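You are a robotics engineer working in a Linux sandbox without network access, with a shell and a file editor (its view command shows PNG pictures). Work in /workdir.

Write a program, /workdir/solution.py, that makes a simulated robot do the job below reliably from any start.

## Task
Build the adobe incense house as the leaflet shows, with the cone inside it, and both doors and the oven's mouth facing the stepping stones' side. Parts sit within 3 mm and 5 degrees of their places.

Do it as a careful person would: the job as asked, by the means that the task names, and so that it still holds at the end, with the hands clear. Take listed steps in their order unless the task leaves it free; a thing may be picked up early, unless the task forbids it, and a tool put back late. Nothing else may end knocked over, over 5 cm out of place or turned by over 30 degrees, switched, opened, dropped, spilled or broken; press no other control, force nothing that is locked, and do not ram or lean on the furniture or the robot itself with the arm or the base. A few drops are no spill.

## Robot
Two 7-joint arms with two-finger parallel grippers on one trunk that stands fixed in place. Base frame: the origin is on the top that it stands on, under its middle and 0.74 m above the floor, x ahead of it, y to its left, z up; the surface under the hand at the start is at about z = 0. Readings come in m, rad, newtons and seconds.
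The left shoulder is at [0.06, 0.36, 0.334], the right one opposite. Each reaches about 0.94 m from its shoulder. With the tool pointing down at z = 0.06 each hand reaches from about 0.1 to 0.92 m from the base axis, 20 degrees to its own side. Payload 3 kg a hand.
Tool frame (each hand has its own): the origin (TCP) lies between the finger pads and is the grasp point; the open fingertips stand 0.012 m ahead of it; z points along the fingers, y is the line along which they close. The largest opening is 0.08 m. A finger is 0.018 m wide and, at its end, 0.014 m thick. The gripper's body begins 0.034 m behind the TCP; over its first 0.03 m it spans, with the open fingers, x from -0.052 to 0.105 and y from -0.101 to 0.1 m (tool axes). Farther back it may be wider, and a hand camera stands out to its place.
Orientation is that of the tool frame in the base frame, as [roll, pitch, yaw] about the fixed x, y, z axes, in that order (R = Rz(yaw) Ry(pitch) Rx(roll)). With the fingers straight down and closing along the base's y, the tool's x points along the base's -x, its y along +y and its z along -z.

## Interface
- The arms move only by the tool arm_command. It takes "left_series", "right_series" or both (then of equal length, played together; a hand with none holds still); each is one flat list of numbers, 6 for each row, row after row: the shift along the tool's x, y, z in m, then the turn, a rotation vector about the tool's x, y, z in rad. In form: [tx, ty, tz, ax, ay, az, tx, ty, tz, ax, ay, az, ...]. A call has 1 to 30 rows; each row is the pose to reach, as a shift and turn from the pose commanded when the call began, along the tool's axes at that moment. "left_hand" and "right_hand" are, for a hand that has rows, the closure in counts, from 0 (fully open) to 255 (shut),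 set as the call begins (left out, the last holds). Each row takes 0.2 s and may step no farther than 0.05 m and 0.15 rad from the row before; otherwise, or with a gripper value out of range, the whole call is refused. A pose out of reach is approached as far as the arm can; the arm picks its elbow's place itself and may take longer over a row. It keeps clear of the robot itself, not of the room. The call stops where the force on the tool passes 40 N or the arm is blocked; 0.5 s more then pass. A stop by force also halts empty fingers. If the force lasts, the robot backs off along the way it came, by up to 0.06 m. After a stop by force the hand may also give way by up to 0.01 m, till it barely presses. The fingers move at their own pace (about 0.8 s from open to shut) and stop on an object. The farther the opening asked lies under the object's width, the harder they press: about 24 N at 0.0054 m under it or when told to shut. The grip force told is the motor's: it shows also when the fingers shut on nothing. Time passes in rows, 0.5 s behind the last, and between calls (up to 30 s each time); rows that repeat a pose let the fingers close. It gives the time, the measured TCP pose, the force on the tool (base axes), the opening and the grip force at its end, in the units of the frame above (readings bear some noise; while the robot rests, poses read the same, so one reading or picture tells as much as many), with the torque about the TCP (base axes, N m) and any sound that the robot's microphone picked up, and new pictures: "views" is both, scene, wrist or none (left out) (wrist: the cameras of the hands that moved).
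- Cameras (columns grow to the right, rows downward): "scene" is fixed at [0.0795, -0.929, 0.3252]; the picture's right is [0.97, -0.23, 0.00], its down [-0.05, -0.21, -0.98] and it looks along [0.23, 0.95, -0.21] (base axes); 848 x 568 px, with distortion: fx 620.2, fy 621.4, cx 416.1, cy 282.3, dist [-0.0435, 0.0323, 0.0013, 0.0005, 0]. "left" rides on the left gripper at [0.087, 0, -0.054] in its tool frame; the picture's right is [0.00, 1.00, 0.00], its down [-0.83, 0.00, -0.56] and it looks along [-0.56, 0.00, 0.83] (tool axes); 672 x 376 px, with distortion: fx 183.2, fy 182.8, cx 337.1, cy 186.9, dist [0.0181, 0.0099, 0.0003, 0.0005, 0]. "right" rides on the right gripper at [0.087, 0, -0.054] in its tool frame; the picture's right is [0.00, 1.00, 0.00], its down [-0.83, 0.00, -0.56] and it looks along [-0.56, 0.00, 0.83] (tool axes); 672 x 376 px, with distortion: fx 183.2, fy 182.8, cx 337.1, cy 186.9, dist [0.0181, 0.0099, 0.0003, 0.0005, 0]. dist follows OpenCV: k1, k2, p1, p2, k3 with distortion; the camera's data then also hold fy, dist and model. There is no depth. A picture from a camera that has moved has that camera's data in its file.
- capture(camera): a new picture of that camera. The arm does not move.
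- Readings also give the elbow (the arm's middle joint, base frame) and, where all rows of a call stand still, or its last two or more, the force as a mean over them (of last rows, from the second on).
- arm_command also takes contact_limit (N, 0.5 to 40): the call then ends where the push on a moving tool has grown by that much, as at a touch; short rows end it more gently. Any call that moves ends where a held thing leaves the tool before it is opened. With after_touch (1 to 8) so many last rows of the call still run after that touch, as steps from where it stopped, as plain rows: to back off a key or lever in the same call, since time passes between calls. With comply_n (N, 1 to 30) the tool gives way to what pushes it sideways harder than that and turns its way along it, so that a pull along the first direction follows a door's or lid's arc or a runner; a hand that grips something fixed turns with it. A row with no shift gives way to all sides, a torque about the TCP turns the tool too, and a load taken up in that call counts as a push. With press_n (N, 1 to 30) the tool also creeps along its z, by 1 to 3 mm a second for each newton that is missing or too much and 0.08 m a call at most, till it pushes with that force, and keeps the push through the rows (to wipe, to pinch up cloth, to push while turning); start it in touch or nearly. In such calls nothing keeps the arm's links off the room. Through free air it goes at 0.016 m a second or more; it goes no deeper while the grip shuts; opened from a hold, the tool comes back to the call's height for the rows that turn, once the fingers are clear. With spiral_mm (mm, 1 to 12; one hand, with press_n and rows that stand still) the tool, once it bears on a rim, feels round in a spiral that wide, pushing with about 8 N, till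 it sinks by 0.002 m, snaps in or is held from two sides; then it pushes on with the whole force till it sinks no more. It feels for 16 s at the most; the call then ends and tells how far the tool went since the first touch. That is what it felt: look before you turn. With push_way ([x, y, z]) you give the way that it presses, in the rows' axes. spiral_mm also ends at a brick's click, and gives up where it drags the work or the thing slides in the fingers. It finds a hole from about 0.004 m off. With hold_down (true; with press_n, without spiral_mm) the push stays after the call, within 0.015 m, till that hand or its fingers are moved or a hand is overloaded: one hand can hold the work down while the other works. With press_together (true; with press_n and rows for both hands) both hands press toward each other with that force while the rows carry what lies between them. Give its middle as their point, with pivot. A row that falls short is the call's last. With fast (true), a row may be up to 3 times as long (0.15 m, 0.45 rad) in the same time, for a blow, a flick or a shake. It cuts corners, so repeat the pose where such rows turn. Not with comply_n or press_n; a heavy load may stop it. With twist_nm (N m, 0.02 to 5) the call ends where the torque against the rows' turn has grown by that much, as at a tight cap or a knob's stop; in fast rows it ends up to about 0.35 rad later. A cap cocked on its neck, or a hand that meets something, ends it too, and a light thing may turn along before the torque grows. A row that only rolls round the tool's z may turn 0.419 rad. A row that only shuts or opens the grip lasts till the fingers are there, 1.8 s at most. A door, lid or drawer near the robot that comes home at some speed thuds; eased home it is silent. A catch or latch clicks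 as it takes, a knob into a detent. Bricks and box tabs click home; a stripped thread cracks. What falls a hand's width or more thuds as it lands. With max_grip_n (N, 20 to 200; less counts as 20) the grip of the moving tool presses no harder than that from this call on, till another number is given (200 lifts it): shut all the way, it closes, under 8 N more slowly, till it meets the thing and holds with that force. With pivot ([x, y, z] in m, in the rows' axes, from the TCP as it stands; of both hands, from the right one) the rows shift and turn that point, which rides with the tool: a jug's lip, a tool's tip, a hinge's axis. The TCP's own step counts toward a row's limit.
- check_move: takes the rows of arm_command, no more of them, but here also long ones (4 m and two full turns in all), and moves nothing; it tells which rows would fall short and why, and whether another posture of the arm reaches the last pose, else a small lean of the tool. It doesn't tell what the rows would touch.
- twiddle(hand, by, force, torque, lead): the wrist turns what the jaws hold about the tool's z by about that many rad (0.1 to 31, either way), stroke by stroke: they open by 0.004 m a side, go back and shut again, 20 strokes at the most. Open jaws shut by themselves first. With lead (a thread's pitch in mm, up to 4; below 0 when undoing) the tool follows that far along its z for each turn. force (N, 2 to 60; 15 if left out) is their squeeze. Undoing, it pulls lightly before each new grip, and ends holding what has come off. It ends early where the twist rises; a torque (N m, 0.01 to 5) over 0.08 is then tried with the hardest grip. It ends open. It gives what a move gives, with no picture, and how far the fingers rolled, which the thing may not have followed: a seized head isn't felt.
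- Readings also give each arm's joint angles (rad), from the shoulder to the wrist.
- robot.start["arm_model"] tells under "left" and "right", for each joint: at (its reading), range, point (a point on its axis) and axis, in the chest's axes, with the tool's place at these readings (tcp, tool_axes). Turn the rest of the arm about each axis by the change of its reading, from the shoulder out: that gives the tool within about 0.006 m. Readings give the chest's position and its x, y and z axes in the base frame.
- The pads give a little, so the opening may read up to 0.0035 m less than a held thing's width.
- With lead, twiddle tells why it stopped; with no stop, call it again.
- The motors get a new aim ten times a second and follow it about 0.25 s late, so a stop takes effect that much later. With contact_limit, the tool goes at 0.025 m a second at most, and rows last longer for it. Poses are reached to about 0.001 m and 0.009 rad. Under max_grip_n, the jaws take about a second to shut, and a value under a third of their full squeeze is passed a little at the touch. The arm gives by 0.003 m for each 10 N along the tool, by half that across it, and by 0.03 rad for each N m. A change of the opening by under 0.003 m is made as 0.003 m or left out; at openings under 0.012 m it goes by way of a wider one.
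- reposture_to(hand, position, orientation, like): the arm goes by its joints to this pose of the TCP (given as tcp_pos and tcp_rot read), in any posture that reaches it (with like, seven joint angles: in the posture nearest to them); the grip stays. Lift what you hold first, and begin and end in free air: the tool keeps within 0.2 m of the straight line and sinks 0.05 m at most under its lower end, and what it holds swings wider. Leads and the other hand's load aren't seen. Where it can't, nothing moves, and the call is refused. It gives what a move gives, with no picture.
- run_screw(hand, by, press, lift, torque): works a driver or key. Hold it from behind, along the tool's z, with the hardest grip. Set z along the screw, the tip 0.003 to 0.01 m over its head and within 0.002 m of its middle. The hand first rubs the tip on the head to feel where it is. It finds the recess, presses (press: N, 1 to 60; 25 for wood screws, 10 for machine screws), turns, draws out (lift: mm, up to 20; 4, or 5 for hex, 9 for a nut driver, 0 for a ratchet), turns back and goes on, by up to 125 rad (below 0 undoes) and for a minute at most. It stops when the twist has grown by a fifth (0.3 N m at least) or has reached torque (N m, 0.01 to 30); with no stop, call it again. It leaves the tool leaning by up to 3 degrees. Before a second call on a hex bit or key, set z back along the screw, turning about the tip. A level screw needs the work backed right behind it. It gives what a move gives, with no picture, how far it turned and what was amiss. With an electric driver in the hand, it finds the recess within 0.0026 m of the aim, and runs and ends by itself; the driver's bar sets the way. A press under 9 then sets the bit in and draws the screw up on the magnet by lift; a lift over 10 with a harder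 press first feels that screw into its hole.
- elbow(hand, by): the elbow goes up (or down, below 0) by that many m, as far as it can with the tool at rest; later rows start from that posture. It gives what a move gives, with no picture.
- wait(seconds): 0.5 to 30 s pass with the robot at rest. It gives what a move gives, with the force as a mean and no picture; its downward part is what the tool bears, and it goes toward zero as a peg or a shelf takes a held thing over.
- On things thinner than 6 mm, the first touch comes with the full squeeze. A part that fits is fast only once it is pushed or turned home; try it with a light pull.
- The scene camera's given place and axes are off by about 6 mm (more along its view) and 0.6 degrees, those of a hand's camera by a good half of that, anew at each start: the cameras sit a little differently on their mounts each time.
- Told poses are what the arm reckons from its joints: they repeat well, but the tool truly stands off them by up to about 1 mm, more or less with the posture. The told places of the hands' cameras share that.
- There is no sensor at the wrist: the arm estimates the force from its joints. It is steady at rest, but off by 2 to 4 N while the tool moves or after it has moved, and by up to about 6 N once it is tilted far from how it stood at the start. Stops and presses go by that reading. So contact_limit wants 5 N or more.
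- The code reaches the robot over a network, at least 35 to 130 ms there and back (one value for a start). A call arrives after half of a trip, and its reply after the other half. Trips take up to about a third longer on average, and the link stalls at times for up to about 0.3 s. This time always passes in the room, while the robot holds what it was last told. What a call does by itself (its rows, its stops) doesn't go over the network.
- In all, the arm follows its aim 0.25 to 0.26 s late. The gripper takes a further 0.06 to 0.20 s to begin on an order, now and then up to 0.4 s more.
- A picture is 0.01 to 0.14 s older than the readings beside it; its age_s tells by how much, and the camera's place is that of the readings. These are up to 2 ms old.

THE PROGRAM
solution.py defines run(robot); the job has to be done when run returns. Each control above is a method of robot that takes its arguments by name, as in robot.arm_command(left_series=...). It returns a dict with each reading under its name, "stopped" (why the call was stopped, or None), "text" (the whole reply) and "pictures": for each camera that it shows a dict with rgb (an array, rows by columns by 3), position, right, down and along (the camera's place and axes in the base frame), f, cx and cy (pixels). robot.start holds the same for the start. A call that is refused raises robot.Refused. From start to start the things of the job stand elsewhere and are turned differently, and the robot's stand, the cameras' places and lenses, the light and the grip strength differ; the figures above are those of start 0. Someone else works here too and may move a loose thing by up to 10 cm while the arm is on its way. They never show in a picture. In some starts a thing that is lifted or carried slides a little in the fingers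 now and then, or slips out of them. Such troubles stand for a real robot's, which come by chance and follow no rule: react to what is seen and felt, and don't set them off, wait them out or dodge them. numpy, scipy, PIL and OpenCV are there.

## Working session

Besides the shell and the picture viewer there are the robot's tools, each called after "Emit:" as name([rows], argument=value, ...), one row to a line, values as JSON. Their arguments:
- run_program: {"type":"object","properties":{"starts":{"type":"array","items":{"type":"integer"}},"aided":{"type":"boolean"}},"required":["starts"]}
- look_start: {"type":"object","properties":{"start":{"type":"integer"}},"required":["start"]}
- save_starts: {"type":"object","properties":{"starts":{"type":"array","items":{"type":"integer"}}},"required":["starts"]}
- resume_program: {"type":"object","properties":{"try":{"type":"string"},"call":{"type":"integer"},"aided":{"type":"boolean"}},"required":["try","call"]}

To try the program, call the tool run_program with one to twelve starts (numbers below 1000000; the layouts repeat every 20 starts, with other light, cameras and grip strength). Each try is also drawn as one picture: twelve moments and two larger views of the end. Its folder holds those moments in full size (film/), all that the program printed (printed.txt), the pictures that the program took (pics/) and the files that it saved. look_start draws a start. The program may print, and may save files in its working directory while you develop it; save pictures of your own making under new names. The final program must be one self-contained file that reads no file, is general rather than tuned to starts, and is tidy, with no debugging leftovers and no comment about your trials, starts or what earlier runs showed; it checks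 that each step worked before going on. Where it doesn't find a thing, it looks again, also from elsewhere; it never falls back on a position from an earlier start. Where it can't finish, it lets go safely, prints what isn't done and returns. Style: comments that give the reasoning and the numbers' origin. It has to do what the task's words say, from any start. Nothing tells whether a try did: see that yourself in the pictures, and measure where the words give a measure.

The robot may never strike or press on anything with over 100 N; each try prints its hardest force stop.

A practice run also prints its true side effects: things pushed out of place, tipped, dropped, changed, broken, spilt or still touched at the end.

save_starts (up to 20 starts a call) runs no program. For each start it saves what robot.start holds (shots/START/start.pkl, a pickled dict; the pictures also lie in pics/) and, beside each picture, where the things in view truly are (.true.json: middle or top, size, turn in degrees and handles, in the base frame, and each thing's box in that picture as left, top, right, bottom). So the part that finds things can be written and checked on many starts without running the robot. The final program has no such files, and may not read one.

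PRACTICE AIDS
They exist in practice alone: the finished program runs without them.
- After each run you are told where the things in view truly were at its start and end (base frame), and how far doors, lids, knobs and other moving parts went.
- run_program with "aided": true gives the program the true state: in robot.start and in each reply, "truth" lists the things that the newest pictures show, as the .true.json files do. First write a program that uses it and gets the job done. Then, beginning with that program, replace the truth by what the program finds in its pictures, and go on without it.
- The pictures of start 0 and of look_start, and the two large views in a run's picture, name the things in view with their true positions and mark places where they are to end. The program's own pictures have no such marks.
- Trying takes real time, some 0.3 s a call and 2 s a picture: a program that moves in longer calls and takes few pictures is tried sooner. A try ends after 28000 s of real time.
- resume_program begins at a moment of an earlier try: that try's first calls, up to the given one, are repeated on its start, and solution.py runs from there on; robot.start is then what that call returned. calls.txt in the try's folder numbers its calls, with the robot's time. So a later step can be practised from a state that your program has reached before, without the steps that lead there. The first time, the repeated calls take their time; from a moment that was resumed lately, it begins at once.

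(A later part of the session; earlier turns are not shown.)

```bash
cd /workdir && cat src/g_plan.py src/h_world.py
```

```text
# ----------------------------------------------------------------------------
# Planning: grasps, clearances and routes
# ----------------------------------------------------------------------------

class Obstacles:
    """Fixed things, the robot's own body and the table, to measure clearances against."""

    def __init__(self, things):
        self.solids = [(apply(thing.at, piece.points), piece.planes @ inverse(thing.at))
                       for thing in things + BODY for piece in thing.shape.pieces]
        self.low = np.array([points.min(0) for points, _ in self.solids])
        self.high = np.array([points.max(0) for points, _ in self.solids])

    def gap(self, things, least=20 * MM):
        """The least clearance of some things, up to `least`. Face planes give a safe lower bound."""
        for thing in things:
            for piece in thing.shape.pieces:
                points, planes = apply(thing.at, piece.points), piece.planes @ inverse(thing.at)
                least = min(least, points[:, 2].min())
                apart = np.maximum(self.low - points.max(0), points.min(0) - self.high).max(1)
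                for number in np.nonzero(apart < least)[0]:
                    other_points, other_planes = self.solids[number]
                    least = min(least, max(apart[number],
                                           ((points @ other_planes[:, :3].T).min(0) + other_planes[:, 3]).max(),
                                           ((other_points @ planes[:, :3].T).min(0) + planes[:, 3]).max()))
        return least

    def crowding(self, tool, opening, part=None, finger_margin=1 * MM):
        """The cost of coming straight down to a tool pose: 0 with room to spare, infinite with none.

        The fingers may touch the part, the rest of the hand may not."""
        finger_gap, hand_gap = 4 * MM, 16 * MM
        for rise in (0, 0.012, 0.03, 0.06, 0.11):
            at = pose((0, 0, rise)) @ tool
            palm, *fingers = hand_things(at, opening)
            rest = [palm, Thing("hand", FITTINGS, at)]
            finger_gap, hand_gap = self.gap(fingers, finger_gap), self.gap(rest, hand_gap)
            if part and not rise:
                hand_gap = Obstacles([part]).gap(rest, hand_gap)
            if finger_gap < finger_margin or hand_gap < 5 * MM:
                return np.inf
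        return (4 * MM - finger_gap) / (1.5 * MM) + (16 * MM - hand_gap) / (4 * MM)

    def route(self, start, end, opening, load=None):
        """Waypoints up, across and down again, or None. The load is a thing in the tool's frame."""
        def gap(at):
            tool = tool_at(at)
            carried = [load.moved(tool @ load.at)] if load else []
            return self.gap(hand_things(tool, opening) + [Thing("hand", FITTINGS, tool)] + carried)

        # At 0.18 m a carried wall clears the house; at 0.34 m it clears the leaflets.
        for height, detour in itertools.product((0.18, 0.25, 0.34), (False, True)):
            way = [raised(start, height), raised(end, height)]
            # The detour does the turning halfway between the robot and the leaflets.
            way[1:1] = [stance(0.29, *at[1:]) for at in way] * detour
            needed = max(0.8 * min(gap(way[0]), gap(way[-1])), 4 * MM)
            if all(gap(at) > needed for at in steps_along(way[0], way[1:], 0.025, 0.2)):
                return way + [end]
        return None


class Grasp:
    """The tool's pose in a part's frame, the width held, and the openings before and after."""

    def __init__(self, x, floor, heading, pitch, width, spare, cost):
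        # `floor` is the height of the fingertips' lowest corner.
        z = floor + 12 * np.cos(pitch) + 9.3 * abs(np.sin(pitch))
        self.tool = tool_at(stance(x * MM, 0, z * MM, heading, pitch))
        self.width, self.cost = width * MM, cost
        self.wide = (width + 2 * spare) * MM
        # Between two beams there is room only for the least step that the jaws can make.
        self.loose = (width + (3.3 if spare < 6 else 6)) * MM


ANY_WAY, TWO_WAYS = range(0, 360, 15), (0, 180)
# Where to hold each part: x, fingertip floor, headings, width, and the spare room for each finger on
# the way down (mm, degrees). The floors keep the fingertips a millimetre or more above the seat's rim.
HOLDS = {
    "holder": [(0, 7.7, ANY_WAY, 32.2, 10)],
    "cone": [(0, 11.2, ANY_WAY, 14.6, 10)],
    "door wall": [(0, 37, TWO_WAYS, 10, 6)],
    "plain wall": [(0, 37, TWO_WAYS, 10, 6)],
    "short wall": [(0, 37, TWO_WAYS, 10, 6)],
    # Beside a short wall there is no room for a finger, but the beams' ends stand out of the house.
    "beam": [(0, 2.5, TWO_WAYS, 10.2, 5), (49, 1, (0,), 10.2, 5), (-49, 1, (180,), 10.2, 5)],
    "roof": [(BLOCK_AT[0], 10.5, range(0, 360, 90), 18, 8)],
    "room": [(0, 12.5, (90, 270), 42, 10), (0, 21.5, TWO_WAYS, 36, 10)],
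    "chimney": [(0, 7, ANY_WAY, 22.2, 10)],
    # No finger on the mouth.
    "oven": [(0, 9, [angle for angle in ANY_WAY if 40 < angle % 180 < 140], 41.8, 10)],
    "cactus": [(0, 42, TWO_WAYS, 13, 10)],
}
GRASPS = {kind: [Grasp(x, floor, heading * DEG, pitch * DEG, width, spare, 0)
                 for x, floor, headings, width, spare in holds
                 for heading in headings for pitch in (0, -12, 12, -24, 24, -36, 36)]
          for kind, holds in HOLDS.items()}


def hover_over(at):
    """The stance for a first look: fingertips above every loose part, and well above this stance."""
    return raised(at, max(0.11, at[2] + 0.045))


def pick_options(arms, part, obstacles):
    """(cost, arm, grasp, stance) for each way to take the part where it stands."""
    options = []
    for grasp in GRASPS[part.name]:
        tool = part.at @ grasp.tool
        stances = [(arm, arm.stance_for(tool)) for arm in arms]
        if min(arm.strain(at) for arm, at in stances) < np.inf:
            crowding = obstacles.crowding(tool, grasp.wide, part)
            options += [(grasp.cost + crowding + arm.strain(at), arm, grasp, at) for arm, at in stances]
    return [option for option in options if option[0] < np.inf]


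class Placing:
    """The costs of setting a part down at any of some poses."""

    def __init__(self, goals, obstacles):
        self.goals, self.obstacles, self.known = goals, obstacles, {}

    def options(self, arm, hold, opening):
        """(cost, goal, stance) for an arm whose tool is at `hold` in the part's frame."""
        for goal in self.goals:
            tool = goal @ hold
            # For a round part many holds and goals come to the same tool pose.
            key = arm.hand, opening, (tool.round(4) + 0.0).tobytes()
                at = arm.stance_for(tool)
                cost = arm.strain(at)
                # Opening fingers may just brush a neighbouring beam, which has play in its notches.
                self.known[key] = cost + (self.obstacles.crowding(tool, opening, None, -0.9 * MM) if cost < np.inf else 0), at
            cost, at = self.known[key]
            if cost < np.inf:
                yield cost, goal, at


def transfer_options(arms, parts, placing, world):
    """(cost, part, arm, grasp, pick stance, place stance), cheapest first."""
    options = [(cost + more + abs(place[3] - pick[3]) / np.pi, part, arm, grasp, pick, place)
               for part in parts
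               for cost, arm, grasp, pick in pick_options(arms, part, Obstacles(world.apart_from([part])))
               for more, _, place in placing.options(arm, grasp.tool, grasp.loose)]
    return sorted(options, key=lambda option: option[0])


def plan_transfer(arms, parts, goals, world):
    """The part, arm, grasp and route to it, such that the arm can then also set it on a goal."""
    placing = Placing(goals, Obstacles(world.apart_from(parts if len(parts) == 1 else [])))
    approaches, failures = {}, {}
    for cost, part, arm, grasp, pick, place in transfer_options(arms, parts, placing, world):
        key = id(part), arm.hand, id(grasp)
        # After three misses with one grasp, or with one place stance, others get their turn.
        place_key = arm.hand, place.round(3).tobytes()
        if max(failures.get(key, 0), failures.get(place_key, 0)) >= 3 or sum(failures.values()) > 160:
            continue
        obstacles = Obstacles(world.apart_from([part]))
        if key not in approaches:
            way = obstacles.route(arm.stance, hover_over(pick), grasp.wide)
            approaches[key] = way if way and arm.can_follow(way + [pick]) else None
        if not approaches[key]:
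            failures[key] = 3
            continue
        onward = obstacles.route(pick, place, grasp.width, part.moved(inverse(grasp.tool)))
        if onward and arm.can_follow(approaches[key] + [pick] + onward):
            print("  plan", part.name, arm.hand, f"cost {cost:.1f}", show(pick), show(place), len(onward), f"{onward[0][2]:.2f}")  # DEV
            return part, arm, grasp, approaches[key]
        for name in (key, place_key):
            failures[name] = failures.get(name, 0) + 1
    return None


def plan_look(arms, thing, side, world):
    """An arm and its route to a close view of one side (a base-frame angle) of a thing, or None."""
    obstacles = Obstacles(world.apart_from([]))
    options = []
    for arm, off, (distance, height), pitch in itertools.product(
            arms, (0, -20, 20, -40, 40, -60, 60), ((0.09, 0.085), (0.1, 0.11), (0.12, 0.14), (0.13, 0.18)), (0, 20, -20)):
        angle = side + off * DEG
        eye = np.r_[thing.centre[:2] + distance * np.array([np.cos(angle), np.sin(angle)]), height]
        tool = tool_at(stance(0, 0, 0, angle + np.pi, pitch * DEG))
        tool[:3, 3] = eye - (tool @ arm.mount.told)[:3, 3]
        at = arm.stance_for(tool)
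        options.append((arm.strain(at) + abs(off) / 15 + height / 0.025, arm, at, eye))
    for cost, arm, at, eye in sorted(options, key=lambda option: option[0]):
        in_sight = cast([thing] + world.apart_from([thing]) + BODY, eye, unit(thing.centre - eye)[None])[1][0] == 0
        if cost < np.inf and in_sight and obstacles.crowding(tool_at(at), FULL_OPENING, None, 8 * MM) < 2:
            way = obstacles.route(arm.stance, at, FULL_OPENING)
            if way and arm.can_follow(way):
                print("  look plan", thing.name, arm.hand, f"cost {cost:.1f}", show(at))  # DEV
                return arm, way
    return None


# ----------------------------------------------------------------------------
# What is on the table, and where each part belongs
# ----------------------------------------------------------------------------

WORK_AREA = (0.0, 0.62, -0.56, 0.55)
ROUND = ("holder", "cone", "chimney", "barrel")
# Parts whose outline fits at several headings, though only one of them is right.
LOOK_ALIKE_WAYS = {"door wall": 2, "roof": 2, "room": 4, "oven": 24, "cactus": 2}
# The things to find, large ones first, and what lies in the slots of each (kind, x, y, z in mm).
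INVENTORY = [("leaflet", []), ("leaflet", []), ("plinth", []),
             ("rack", [("door wall", 0, -44, 9), ("plain wall", 0, 0, 9), ("short wall", -36, 44, 9), ("short wall", 36, 44, 9)]),
             ("board", [("beam", 0, y, 14) for y in (-38, 0, 38)]),
             ("barrel", []), ("roof", []), ("room", []), ("cactus", []), ("oven", []), ("holder", []), ("chimney", []), ("cone", [])]
# A leaflet is found by its lower edge: paper on one side, table on the other.
LEAFLET_FOOT = Shape([block((-24, 24), (-235, 235), (0, 4), "table"), block((0, 25), (-210, 210), (0, 4), "cream")])
# Beyond the work area stand other kits, which are not looked at.
UNSURVEYED = [Thing("unsurveyed", Shape([block((0, 900), ys, (0, 120), "")]), np.eye(4)) for ys in ((-900, -590), (590, 900))]


class Seat:
    """A place in the house: the pose in the plinth's frame, and how deep the part sinks in there.

    Guides are the parts that bound it along the plinth's x and y. They have play of their own,
    so the seat goes with them."""

    def __init__(self, name, kind, at, z, depth, turn=0, guides=((), ())):
        self.name, self.kind, self.depth, self.guides = name, kind, depth * MM, guides
        self.at = flat_pose(at[0] * MM, at[1] * MM, turn * DEG, z * MM)
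        ways = 24 if kind in ROUND else 1 if kind in LOOK_ALIKE_WAYS else 2
        self.turns = [flat_pose(0, 0, 2 * np.pi * way / ways) for way in range(ways)]


def in_house(x, y):
    return HOUSE_AT[0] + x, HOUSE_AT[1] + y


LONG_WALLS, SHORT_WALLS = ("door wall", "plain wall"), ("left wall", "right wall")
# The leaflet's steps, in its order. Slots and recesses are 6 mm deep in the 14 mm plinth.
SEATS = [
    Seat("incense holder", "holder", HOUSE_AT, 8, 6),
    Seat("incense cone", "cone", HOUSE_AT, 14, 10, guides=(["incense holder"],) * 2),
    Seat("door wall", "door wall", in_house(0, -33), 8, 6),
    Seat("plain wall", "plain wall", in_house(0, 33), 8, 6),
    Seat("left wall", "short wall", in_house(-51, 0), 8, 66.7, 90, ((), LONG_WALLS)),
    Seat("right wall", "short wall", in_house(51, 0), 8, 66.7, 90, ((), LONG_WALLS)),
    Seat("left beam", "beam", in_house(-26, 0), 54, 20.7, 90, (LONG_WALLS, ())),
    Seat("right beam", "beam", in_house(26, 0), 54, 20.7, 90, (LONG_WALLS, ())),
    Seat("middle beam", "beam", in_house(0, 0), 54, 20.7, 90, (LONG_WALLS, ())),
    Seat("flat roof", "roof", HOUSE_AT, 64, 10.7, guides=(SHORT_WALLS, LONG_WALLS)),
    Seat("upper room", "room", in_house(*BLOCK_AT), 70.4, 14.2, guides=(["flat roof"],) * 2),
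    Seat("chimney pot", "chimney", in_house(*SPIGOT_AT), 70.4, 9.3, guides=(["flat roof"],) * 2),
    # The oven before the cactus, which would be in the hand's way.
    Seat("dome oven", "oven", OVEN_AT, 8, 6),
    Seat("cactus", "cactus", CACTUS_AT, 8, 6),
]


class Item(Thing):
    """A thing of the job, and what is known of it."""

    def __init__(self, kind, at, base=None):
        super().__init__(kind, SHAPES[kind], at)
        self.base = base  # The item that it stands on and moves with.
        self.found = False
        self.views = []  # The views that show it where it is now.
        self.heading_known = kind not in LOOK_ALIKE_WAYS


class World:
    def __init__(self):
        self.items, self.seated = [], {}
        for kind, riders in INVENTORY:
            base = Item(kind, np.eye(4))
            self.items += [base] + [Item(name, pose(np.array(at) * MM), base) for name, *at in riders]
        self.plinth = next(item for item in self.items if item.name == "plinth")

    def apart_from(self, things):
        return [item for item in self.items if item.found and item not in things] + UNSURVEYED

    def group(self, base):
        return [base] + [item for item in self.items if item.base is base]

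    def loose(self, kind):
        return [item for item in self.items if item.name == kind and item.found and item not in self.seated.values()]

    def goal(self, seat):
        """Where the seat is now, in the base frame."""
        at = seat.at.copy()
        for axis, guides in enumerate(seat.guides):
            shifts = [(inverse(self.plinth.at) @ self.seated[other.name].at - other.at)[axis, 3]
                      for other in SEATS if other.name in guides]
            at[axis, 3] += np.mean(shifts) if shifts else 0
        return self.plinth.at @ at

    def misfit(self, seat, part):
        """How far a part is off its seat: the distance and the angle."""
        offs = [inverse(self.plinth.at @ seat.at @ turn) @ part.at for turn in seat.turns]
        centre = part.shape.centre
        off = min(offs, key=lambda matrix: abs(yaw_of(matrix)))
        angle = tilt_of(off) if part.name in ROUND else Rotation.from_matrix(off[:3, :3]).magnitude()
        return np.linalg.norm(apply(off, centre) - centre), angle

    def update(self, views, held=None):
        """Check all that is known against new views, and search them for the rest."""
        bases = [item for item in self.items if item.base is None and item is not held]
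        for base in bases:
            group = self.group(base)
            if base.found and not self.still_there(views, group):
                print("  not where it was:", base.name)  # DEV
                for item in group:
                    item.found = False
        overviews = [Overview(view) for view in views]
        for base in bases:
            if not base.found:
                self.search(overviews, self.group(base))

    def still_there(self, views, group):
        trial, others = [item.moved(item.at) for item in group], self.apart_from(group)
        showing = nearest_views(views, trial, others, 5)
        if not showing or group[0].name == "leaflet":
            return True
        if settle(showing, trial, others) < 0.62:
            return False
        for item, fitted in zip(group, trial):
            item.at = fitted.at
        return True

    def search(self, overviews, group):
        base = group[0]
        level = flat_pose(*base.at[:2, 3], yaw_of(base.at)) if len(group) > 1 else base.at
        template, others = [item.moved(inverse(level) @ item.at) for item in group], self.apart_from(group)
        if base.name == "leaflet":
            # A leaflet is only to be kept clear of, so a poorer fit will do.
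            needed = 0.45
            trial, support = locate(overviews, template, others, (0.35, 0.62, -0.9, 0.4), np.arange(-15, 16, 3) * DEG,
                                    [Thing("leaflet", LEAFLET_FOOT, np.eye(4))])
        else:
            needed = 0.66
            turns = [0] if base.name in ROUND + ("oven",) else np.arange(0, 360, 10) * DEG
            trial, support = locate(overviews, template, others, WORK_AREA, turns)
        print("  search", base.name, f"{support:.2f}", show(trial[0].at) if trial else None)  # DEV
        if support < needed:
            return
        for item, fitted in zip(group, trial):
            item.at, item.found = fitted.at, True
            item.views = [overview.view for overview in overviews]
            item.heading_known = item.name not in LOOK_ALIKE_WAYS or item in self.seated.values()

    def judge_heading(self, part):
        """Turn the part to the heading that its views bear out; tells whether they leave no doubt."""
        others = self.apart_from([part])
        views = nearest_views(part.views, [part], others, 6)
        margin = heading_margin(views, part, others, LOOK_ALIKE_WAYS[part.name])
        settle(views, [part], others)
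        print("  heading", part.name, f"{margin:.0f}", show(part.at))  # DEV
        # Wrong headings lead by up to 5, from noise alone.
        return margin > 14

    def measure(self, views, part, turn=8 * DEG):
        """Fit a standing part to close views."""
        freedom = Freedom([part], part.at, (5 * MM, 5 * MM, 0.7 * MM), (0, 0, 0 if part.name in ROUND else turn))
        before = part.at
        fit(views, [freedom], self.apart_from([part]))
        record("measure " + part.name, views[-1], self, [freedom])  # DEV
        if freedom.support < 0.6:
            part.at = before
            raise Trouble(f"the {part.name} is not where it was seen")

    def check_surroundings(self, view, part):
        """Someone may have moved a neighbour, perhaps into the hand's way."""
        for base in self.items:
            if base.found and base.base is None and base is not part and base.name not in ("leaflet", "barrel"):
                group = self.group(base)
                area, share = max(colour_match([view], group, self.apart_from(group)).values(), default=(0, 1))
                if area > 150 and share < 0.6: print(f"     neighbour {base.name} {area:.0f} {share:.2f}")  # DEV
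                if area > 150 and share < 0.15 and np.linalg.norm(base.centre - view.eye) < 0.35:
                    raise Trouble(f"the {base.name} is not where it was seen")
```

```bash
cd /workdir && cat src/i_job.py dev/hook.py dev/rl.py dev/x1.py dev/t17.py
```

```text
# ----------------------------------------------------------------------------
# The job
# ----------------------------------------------------------------------------

# Stances (x, y, z, heading, pitch; m and degrees) from which the left hand's camera covers its half of
# the work area, mirrored for the right. The second round sees it from other sides.
SURVEYS = [[(0.42, 0.47, 0.27, 0, -15), (0.45, 0.28, 0.27, 0, -25), (0.45, 0.09, 0.27, 0, -25),
            (0.27, 0.06, 0.2, 0, -30), (0.29, 0.2, 0.2, -20, -30), (0.36, 0.33, 0.2, -80, -10)],
           [(0.38, 0.42, 0.22, 40, -15), (0.36, 0.22, 0.22, 60, -15), (0.36, 0.02, 0.2, -30, -25),
            (0.3, 0.0, 0.2, -160, -5), (0.34, 0.2, 0.2, -140, -5), (0.38, 0.4, 0.22, -120, -5)]]
# A hand camera's mount is off by some millimetres and about half a degree.
MOUNT_SPREAD = np.r_[[5 * MM] * 3, [0.5 * DEG] * 3]
# Tries at a seat: twice where it is seen, then one play's width to each side (mm).
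NUDGES = [(0, 0), (0, 0), (0.8, 0), (-0.8, 0), (0, 0.8), (0, -0.8)]


def lifted(matrix, height):
    return pose((0, 0, height)) @ matrix


class Load:
    """A part in a hand."""

    def __init__(self, part, arm, grasp, at):
        self.part, self.arm, self.grasp = part, arm, grasp
        self.at = at  # In the tool's frame.

    def stance_for(self, goal):
        return stance_of(goal @ inverse(self.at), self.arm.stance[3])

    def freedom(self):
        """It can slide and swivel between the pads, and a part held by a round side can also spin."""
        tool = self.arm.tool
        self.part.at = tool @ self.at
        across = unit(np.cross(tool[:3, 1], self.part.at[:3, 2]))
        frame = tool.copy()
        frame[:3, :3] = np.c_[across, tool[:3, 1], np.cross(across, tool[:3, 1])]
        spin = 0 if self.part.name in ROUND else 2 if self.part.name in ("oven", "cactus") else 0.4
        return Freedom([self.part], frame, (1.5 * MM, 0.3 * MM, 1.5 * MM), np.array([0.4, 2, spin]) * DEG)


class Builder:
    def __init__(self, robot):
        self.arms = [Arm(robot, hand) for hand in SIDE]
        self.world = World()
        self.load = None

    # ---- Getting an overview

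    def park_at_start(self):
        """Up and away from the leaflets, then aside; the arm that is already farther aside goes first."""
        for arm in sorted(self.arms, key=lambda arm: -arm.side * arm.stance[1]):
            up = raised(arm.stance, arm.home[2])
            arm.go(up, stance(0.45, *up[1:]), arm.home)
            arm.reset_elbow()

    def go_home(self, arm):
        load = self.load if self.load and self.load.arm is arm else None
        obstacles = Obstacles(self.world.apart_from([load.part] if load else []))
        way = obstacles.route(arm.stance, arm.home, arm.opening, load and load.part.moved(load.at))
        if not way or not arm.can_follow(way):
            # Straight out from the shoulder first, then round it.
            up = raised(arm.stance, 0.3)
            bearing = arm.bearing(up)
            out = stance(*SHOULDER[arm.hand] + 0.42 * np.array([np.cos(bearing), np.sin(bearing)]), arm.home[2], up[3])
            way = [up, out, stance(0.45, 0.3 * arm.side, arm.home[2]), arm.home]
        arm.go(*way)
        arm.reset_elbow()

    def sweep(self, arm, stops):
        views = []
        for x, y, z, heading, pitch in stops:
            arm.go(stance(x, y * arm.side, z, heading * arm.side * DEG, pitch * DEG))
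            views.append(arm.look())
        return views

    def calibrate(self, arm, views):
        """Find the plinth, and by three close views of it the camera's true mount; gives those views."""
        _, rough = propose([Overview(view) for view in views], [make("plinth", np.eye(4))], [],
                           WORK_AREA, np.arange(0, 360, 6) * DEG, 1)[0]

        def solve(some_views, at):
            freedom = Freedom([make("plinth", at)], at, (15 * MM, 15 * MM, 0.7 * MM), (0.15 * DEG, 0.15 * DEG, 6 * DEG))
            fit(some_views, [freedom], reaches=(12, 8, 6, 4, 3, 2, 2), mount_spread=MOUNT_SPREAD)
            return freedom.support, freedom.things[0].at, arm.mount.error

        guesses = []
        for at in (rough, rough @ flat_pose(0, 0, np.pi)):
            arm.mount.error = np.eye(4)
            guesses.append(solve(nearest_views(views, [make("plinth", at)], [], 4) or views, at))
        support, at, arm.mount.error = max(guesses, key=lambda guess: guess[0])
        if support < 0.75:
            return None
        # Over the plinth's middle the hand is clear of all else, if the plinth is well away from the leaflets.
        x, y = np.clip(at[0, 3], 0.19, 0.32), at[1, 3] * arm.side
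        arm.go(stance(x, at[1, 3], 0.18, 40 * DEG * arm.side))
        close = self.sweep(arm, [(x, y, 0.1, heading, 0) for heading in (40, -50, -140)])
        arm.go(raised(arm.stance, 0.2))
        support = solve(close, at)[0]
        print("  calibrated", arm.hand, f"{support:.2f}", show(arm.mount.error))  # DEV
        return close if support > 0.85 else None

    def first_survey(self):
        views = []
        for arm in self.arms:
            for attempt in range(4):
                own = self.sweep(arm, SURVEYS[attempt // 2])
                close = self.calibrate(arm, own)
                arm.go(stance(0.42, 0.3 * arm.side, 0.3), arm.home)
                arm.reset_elbow()
                if close:
                    views += own + close
                    break
            else:
                raise Trouble("the plinth was not found")
        self.world.update(views)

    def survey(self, kind):
        """Look over the whole table again, from a second side too if the plinth or this kind of part is missing."""
        for stops in SURVEYS:
            views = []
            for arm in self.arms:
                if not self.load or arm is not self.load.arm:
                    views += self.sweep(arm, stops)
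                    self.go_home(arm)
            self.world.update(views, self.load and self.load.part)
            if self.world.plinth.found and (self.load or self.world.loose(kind)):
                return

    def learn_heading(self, part):
        """Look at the part from the side where its front should be, till that is certain."""
        # The oven's mouth is its only mark, and has to be seen from close by to be measured.
        sure = part.heading_known or (self.world.judge_heading(part) and part.name != "oven")
        sides = []
        while not sure:
            front = yaw_of(part.at) - np.pi / 2
            untried = [side for side in front + np.array([0, 120, -120, 60, -60, 180]) * DEG
                       if all(abs(wrap(side - other)) > 35 * DEG for other in sides)]
            if not untried:
                raise Trouble(f"the front of the {part.name} was not found")
            sides.append(untried[0])
            plan = plan_look(self.arms, part, untried[0], self.world)
            if plan:
                arm, way = plan
                arm.grip(FULL_OPENING)
                arm.go(*way[:-1], hover_over(way[-1]))
                view = arm.look()
                self.world.measure([view], part, 0)
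                self.world.check_surroundings(view, part)
                arm.go(way[-1])
                part.views.append(arm.look())
                self.world.measure(part.views[-1:], part, 0)
                sure = self.world.judge_heading(part)
                if sure and part.name == "oven":
                    toward_eye = apply(inverse(part.at), part.views[-1].eye)
                    sure = abs(np.arctan2(toward_eye[0], -toward_eye[1])) < 65 * DEG
                    self.world.measure(part.views[-1:], part)
                self.go_home(arm)
        part.heading_known = True

    # ---- Taking a part

    def take(self, part, arm, grasp, way):
        def target():
            return stance_of(part.at @ grasp.tool, arm.stance[3])

        # The oven's outline tells nothing of its heading, which is known from a better view.
        turn = 0 if part.name == "oven" else 8 * DEG
        arm.grip(grasp.wide)
        arm.go(*way)
        view = arm.look()
        self.world.measure([view], part, turn)
        self.world.check_surroundings(view, part)
        arm.go(stance(*target()[:2], arm.stance[2], *target()[3:]))
        if arm.feel(target(), 5 * MM):
            raise Trouble(f"the hand met something on its way down to the {part.name}")
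        self.world.measure([view, arm.look()], part, turn)
        arm.trim(target())
        # Closing centres the part between the pads; the rest of the offset stays.
        off = (inverse(arm.tool) @ part.at @ grasp.tool)[:3, 3] * (1, 0, 1)
        arm.grip(0)
        print("   grip", part.name, arm.opening, arm.reply[arm.hand + "_grip_force"], arm.reply[arm.hand + "_wrist_force"])  # DEV
        # The pads give by up to 3.5 mm.
        if not -4.5 * MM < arm.opening - grasp.width < 2 * MM:
            raise Trouble(f"the fingers closed to {arm.opening / MM:.1f} mm on the {part.name}")
        self.load = Load(part, arm, grasp, pose(off) @ inverse(grasp.tool))
        part.base, part.views = None, []
        arm.go(raised(arm.stance, arm.stance[2] + 12 * MM), step=4 * MM)

    # ---- Setting a part down

    def carry(self, goals):
        """Bring the load over the easiest of some goals; gives that goal's index."""
        load, arm = self.load, self.load.arm
        others = self.world.apart_from([load.part])
        obstacles = Obstacles(others)
        options = sorted(Placing(goals, obstacles).options(arm, inverse(load.at), load.grasp.loose),
                         key=lambda option: option[0] + abs(option[2][3] - arm.stance[3]) / np.pi)
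        # The first look is from above the whole house, which may have been moved meanwhile.
        top = max(apply(item.at, item.shape.points)[:, 2].max() for item in self.world.group(self.world.plinth))
        for _, goal, place in options[:12]:
            hover = raised(place, place[2] + max(top - goal[2, 3] + 12 * MM, 40 * MM))
            way = obstacles.route(arm.stance, hover, arm.opening, load.part.moved(load.at))
            if way and arm.can_follow(way + [place]):
                arm.go(*way)
                return next(number for number, other in enumerate(goals) if other is goal)
        raise Trouble(f"the hand cannot bring the {load.part.name} to its place")

    def measure_house(self, view, seat, freedom):
        """Fit the house and one part (by its freedom) to a view, then each guide of the seat by itself."""
        world, part = self.world, freedom.things[0]
        house = [item for item in world.group(world.plinth) if item is not part]
        whole = Freedom(house, world.plinth.at, (3 * MM, 3 * MM, 1 * MM), np.array([0.3, 0.3, 2]) * DEG)
        others = world.apart_from(house + [part])
        fit([view], [whole, freedom], others)
        record("house " + seat.name, view, world, [whole, freedom])  # DEV
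        if whole.support < 0.6:
            raise Trouble("the plinth is not where it was seen")
        guides = [world.seated[name] for name in sorted({name for names in seat.guides for name in names})]
        if guides:
            own = [Freedom([guide], guide.at, (0.4 * MM, 0.4 * MM, 0), (0, 0, 0.4 * DEG)) for guide in guides]
            fit([view], own, world.apart_from(guides), (2.5, 2))
            record("guides " + seat.name, None, world, own)  # DEV

    def line_up(self, seat):
        load = self.load
        view = load.arm.look()
        freedom = load.freedom()
        self.measure_house(view, seat, freedom)
        if freedom.support < 0.5:
            raise Trouble(f"the {load.part.name} does not lie in the hand as it should")
        load.at = inverse(load.arm.tool) @ load.part.at
        print("     in hand", show(load.at @ load.grasp.tool))  # DEV

    def seat_load(self, seat):
        load, arm, world = self.load, self.load.arm, self.world
        turn = seat.turns[self.carry([world.goal(seat) @ turn for turn in seat.turns])]

        def over_seat(height, nudge=(0, 0)):
            return load.stance_for(lifted(world.goal(seat), height) @ flat_pose(*np.array(nudge) * MM) @ turn)

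        self.line_up(seat)
        height = seat.depth + 4 * MM
        arm.go(raised(over_seat(height), arm.stance[2]))
        if arm.feel(over_seat(height), 5 * MM):
            raise Trouble(f"the {seat.name} met something above its place")
        for nudge in NUDGES:
            self.line_up(seat)
            arm.trim(over_seat(height, nudge))
            arm.feel(over_seat(-0.7 * MM, nudge), 1.5 * MM)
            left = arm.stance[2] - over_seat(0)[2]
            print(f"   lowered {seat.name}: {left / MM:.1f} mm left")  # DEV
            if left < 2 * MM:
                return
            height = left + 3 * MM
            arm.go(over_seat(height, nudge), step=2 * MM)
        raise Trouble(f"the {seat.name} does not go in")

    def let_go(self):
        load, arm = self.load, self.load.arm
        load.part.at = arm.tool @ load.at
        arm.grip(load.grasp.loose)
        self.load = None
        arm.go(raised(arm.stance, arm.stance[2] + 35 * MM), step=5 * MM)

    def check_seat(self, arm, seat, part):
        spin = 0 if part.name in ROUND else 2
        freedom = Freedom([part], part.at @ pose(part.shape.centre), [1.5 * MM] * 3, np.array([1.5, 1.5, spin]) * DEG)
        self.measure_house(arm.look(), seat, freedom)
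        distance, angle = self.world.misfit(seat, part)
        print(f"   seated {seat.name}: {distance / MM:.1f} mm {angle / DEG:.1f} deg", show(inverse(self.world.plinth.at @ seat.at) @ part.at))  # DEV
        if freedom.support < 0.5 or distance > 2.5 * MM or angle > 4 * DEG:
            print("   DOUBT")  # DEV
        part.base = self.world.plinth
        self.world.seated[seat.name] = part

    # ---- One step of the leaflet

    def install(self, seat):
        world = self.world
        if not self.load:
            parts = world.loose(seat.kind)
            if not parts or not world.plinth.found:
                raise Trouble(f"the {seat.kind if world.plinth.found else 'plinth'} was not found")
            for part in parts:
                self.learn_heading(part)
            plan = plan_transfer(self.arms, parts, [world.goal(seat) @ turn for turn in seat.turns], world)
            if not plan:
                raise Trouble(f"no arm can bring the {seat.kind} to its place")
            self.take(*plan)
        arm, part = self.load.arm, self.load.part
        self.seat_load(seat)
        self.let_go()
        self.check_seat(arm, seat, part)
        self.go_home(arm)

    def recover(self, seat):
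        for arm in self.arms:
            if np.linalg.norm(arm.stance[:3] - arm.home[:3]) > 0.02:
                holding = self.load and self.load.arm is arm
                if holding and arm.opening < self.load.grasp.width - 4.5 * MM:
                    self.load.part.found, self.load, holding = False, None, False
                if not holding and arm.reply[arm.hand + "_grip_force"] > 5:
                    arm.grip(min(arm.opening + 10 * MM, FULL_OPENING))
                arm.go(raised(arm.stance, arm.stance[2] + 30 * MM), step=5 * MM)
                self.go_home(arm)
        self.survey(seat.kind)

    def build(self):
        self.park_at_start()
        self.first_survey()
        for seat in SEATS:
            print("==", seat.name, self.arms[0].reply["time_s"], self.arms[1].reply["time_s"])  # DEV
            for attempt in range(2):
                try:
                    self.install(seat)
                    break
                except Trouble as trouble:
                    print(f"{seat.name}: {trouble}; looking again")
                    self.recover(seat)
            else:
                raise Trouble(f"the {seat.name} is not in its place")


def run(robot):
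    builder = Builder(robot)
    try:
        builder.build()
    except Trouble as trouble:
        print("Not done:", trouble)


# ---------------- development only
import pickle, time, traceback
np.set_printoptions(precision=2, suppress=True, linewidth=200)
RECORDS = []
def show(a):
    a = np.asarray(a)
    v = np.r_[a[:3, 3] * 1000, Rotation.from_matrix(a[:3, :3]).as_rotvec() / DEG] if a.ndim == 2 else np.r_[a[:3] * 1000, a[3:] / DEG]
    return "[" + " ".join(f"{x:.1f}" for x in v) + "]"
def record(tag, view, world, freedoms):
    print("    ", tag, *[f"| {f.things[0].name} {f.seen:.0f} {f.support:.2f} {show(f.total)}" for f in freedoms])
    if view is not None:
        RECORDS.append((tag, view.number, [(i.name, i.at.copy(), None if i.base is None else i.base.name) for i in world.items if i.found], [[i.name for i in f.things] for f in freedoms]))
VIEWS = []
_view_init = View.__init__
def _init(self, reply, hand, mount):
    _view_init(self, reply, hand, mount)
    self.number = len(VIEWS)
    r = dict(reply); p = dict(r["pictures"][hand]); p["rgb"] = cv2.imencode(".png", p["rgb"])[1]; r["pictures"] = {hand: p}
    VIEWS.append((hand, r))
View.__init__ = _init
_Builder_init = Builder.__init__
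def _binit(self, robot):
    _Builder_init(self, robot); globals()["B"] = self
Builder.__init__ = _binit
_run = run
def run(robot):
    t0 = time.time()
    try:
        _run(robot)
    except Exception:
        traceback.print_exc(); print(traceback.format_exc())
    finally:
        pickle.dump((VIEWS, RECORDS, {a.hand: (a.mount.told, a.mount.error) for a in B.arms}), open("rec.pkl", "wb"))
        print("real", round(time.time() - t0), "cpu", round(time.process_time()))
exec(open('/workdir/dev/dl.py').read())
exec(open('/workdir/dev/hook.py').read().split('def record')[0])
class Rec:
    def __init__(s,d):
        s.VIEWS,s.R,M=pickle.load(open(glob.glob(f'/workdir/runs/{d}*/rec.pkl')[0],'rb')); s.M={}
        for h,(a,b) in M.items():
            m=Mount.__new__(Mount); m.told,m.error=a,b; s.M[h]=m
    def view(s,n):
        h,r=s.VIEWS[n]; r=dict(r); p=dict(r['pictures'][h]); p['rgb']=cv2.imdecode(p['rgb'],1); r['pictures']={h:p}
        v=View(r,h,s.M[h]); v.reply=r; return v
    def things(s,k): return [make(n,at.copy()) for n,at,b in s.R[k][2]]
    def find(s,tag): return [k for k,r in enumerate(s.R) if tag in r[0]]
    def pic(s,k,scale=2,crop=None,only=None):
        T=s.things(k); names=only or sum(s.R[k][3],[])
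        return draw(s.view(s.R[k][1]),[t for t in T if t.name in names],[t for t in T if t.name not in names],scale,crop)

def _run(robot):
    b = Builder(robot); b.park_at_start(); a = b.arms[1]; out = []
    def chk(tag, rows):
        r = robot.check_move(**a.series(rows)); out.append((tag, rows, r.get("right hand would fall short")))
    t0 = time.time()
    def radial(tag, c, d, r0, z, h, p):
        u = np.array([np.cos(d * DEG), np.sin(d * DEG)]); P = [np.array(c) + u * (r0 - 0.01 * k) for k in range(26)]
        hh = a.easiest_heading(P[14]) + h * DEG
        first = stance(*P[0], z, hh, p * DEG); top = raised(first, 0.2)
        chk((tag, d, z, h, p), [a.stance + (top - a.stance) * k / 3 for k in (1, 2, 3)] + [stance(*q, z, hh, p * DEG) for q in P])
    left = robot.start["left_tcp_pos"][1] > 0.3
    H = range(-150, 151, 30)
    if left:
        for d, z, h in itertools.product((-15, -45, -70), (0.02, 0.1, 0.18), H): radial("other", (0.06, 0.36), d, 0.36, z, h, 0)
        for d, z, h in itertools.product((-45, 0, 35), (0.02, 0.18), H): radial("trunk", (0, 0), d, 0.3, z, h, 0)
        for x, y, p, s in itertools.product((0.14, 0.24, 0.34), (-0.15, -0.03, 0.09), (0, -24, 24), (1, -1)):
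            first = stance(x, y, 0.04, a.easiest_heading(np.array([x, y])), p * DEG); top = raised(first, 0.2)
            chk(("turn", x, y, p, s), [a.stance + (top - a.stance) * k / 3 for k in (1, 2, 3)] + [first + [0, 0, 0, s * k * 8 * DEG, 0, 0] for k in range(26)])
    else:
        for d, z, h, p in itertools.product((10, 45, 70, 88), (0.02, 0.18), H, (0, -24, 24)): radial("own", (0.06, -0.36), d, 0.42 if d < 70 else 0.36 if d < 80 else 0.28, z, h, p)
    print("checks", len(out), time.time() - t0)
    pickle.dump(out, open("checks.pkl", "wb"))
    a.go(stance(0.4, -0.2, 0.3), stance(0.3, 0, 0.15, 1.0)); t0 = time.time()
    for axis in (1, 2):
        cmd = 0; T0 = a.tool
        for d in [0, 0] + [0.3] * 6 + [0] + [-0.3] * 6 + [0] + [1] * 3 + [0] + [-1] * 3 + [0, 5, 0, -5, 0]:
            row = [0.0] * 6; row[axis] = d * MM; cmd += d
            a.reply = robot.arm_command(right_series=row); print(axis, d, round(cmd, 1), show(inverse(T0) @ a.tool), a.reply["time_s"])
    print("small", time.time() - t0)
exec(open('/workdir/dev/dl.py').read())
exec(open('/workdir/dev/hook.py').read().split('def record')[0])
class R:
    class Refused(Exception): pass
    def check_move(s,**k): return {}
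for f in LOGS[int(sys.argv[1])::int(sys.argv[2])]:
    V,T=load(f,['calib']); S=scene(T); st=int(f.split('start')[1][:-8])%20
    r=R(); r.start=pickle.load(open(f'shots/{st}/start.pkl','rb')); arms=[Arm(r,h) for h in SIDE]
    for a in arms:
        t=tool_at(a.home); a.reply=dict(a.reply); a.reply[a.hand+'_tcp_pos']=t[:3,3]; a.reply[a.hand+'_tcp_rot']=Rotation.from_matrix(t[:3,:3]).as_euler('xyz')
    w=World(); S2=list(S)
    for it in w.items:
        m=[t for t in S2 if t.name==it.name]
        if m: it.at=m[0].at; it.found=True; S2.remove(m[0])
    print('==',f); t0=time.time()
    for seat in SEATS:
        p=plan_transfer(arms,w.loose(seat.kind),[w.goal(seat)@t for t in seat.turns],w)
        if not p: print('  NO PLAN',seat.name); part=w.loose(seat.kind)[0]
        else: part=p[0]
        part.at=w.goal(seat); part.base=w.plinth; w.seated[seat.name]=part
    print(round(time.time()-t0),'s',flush=True)
```

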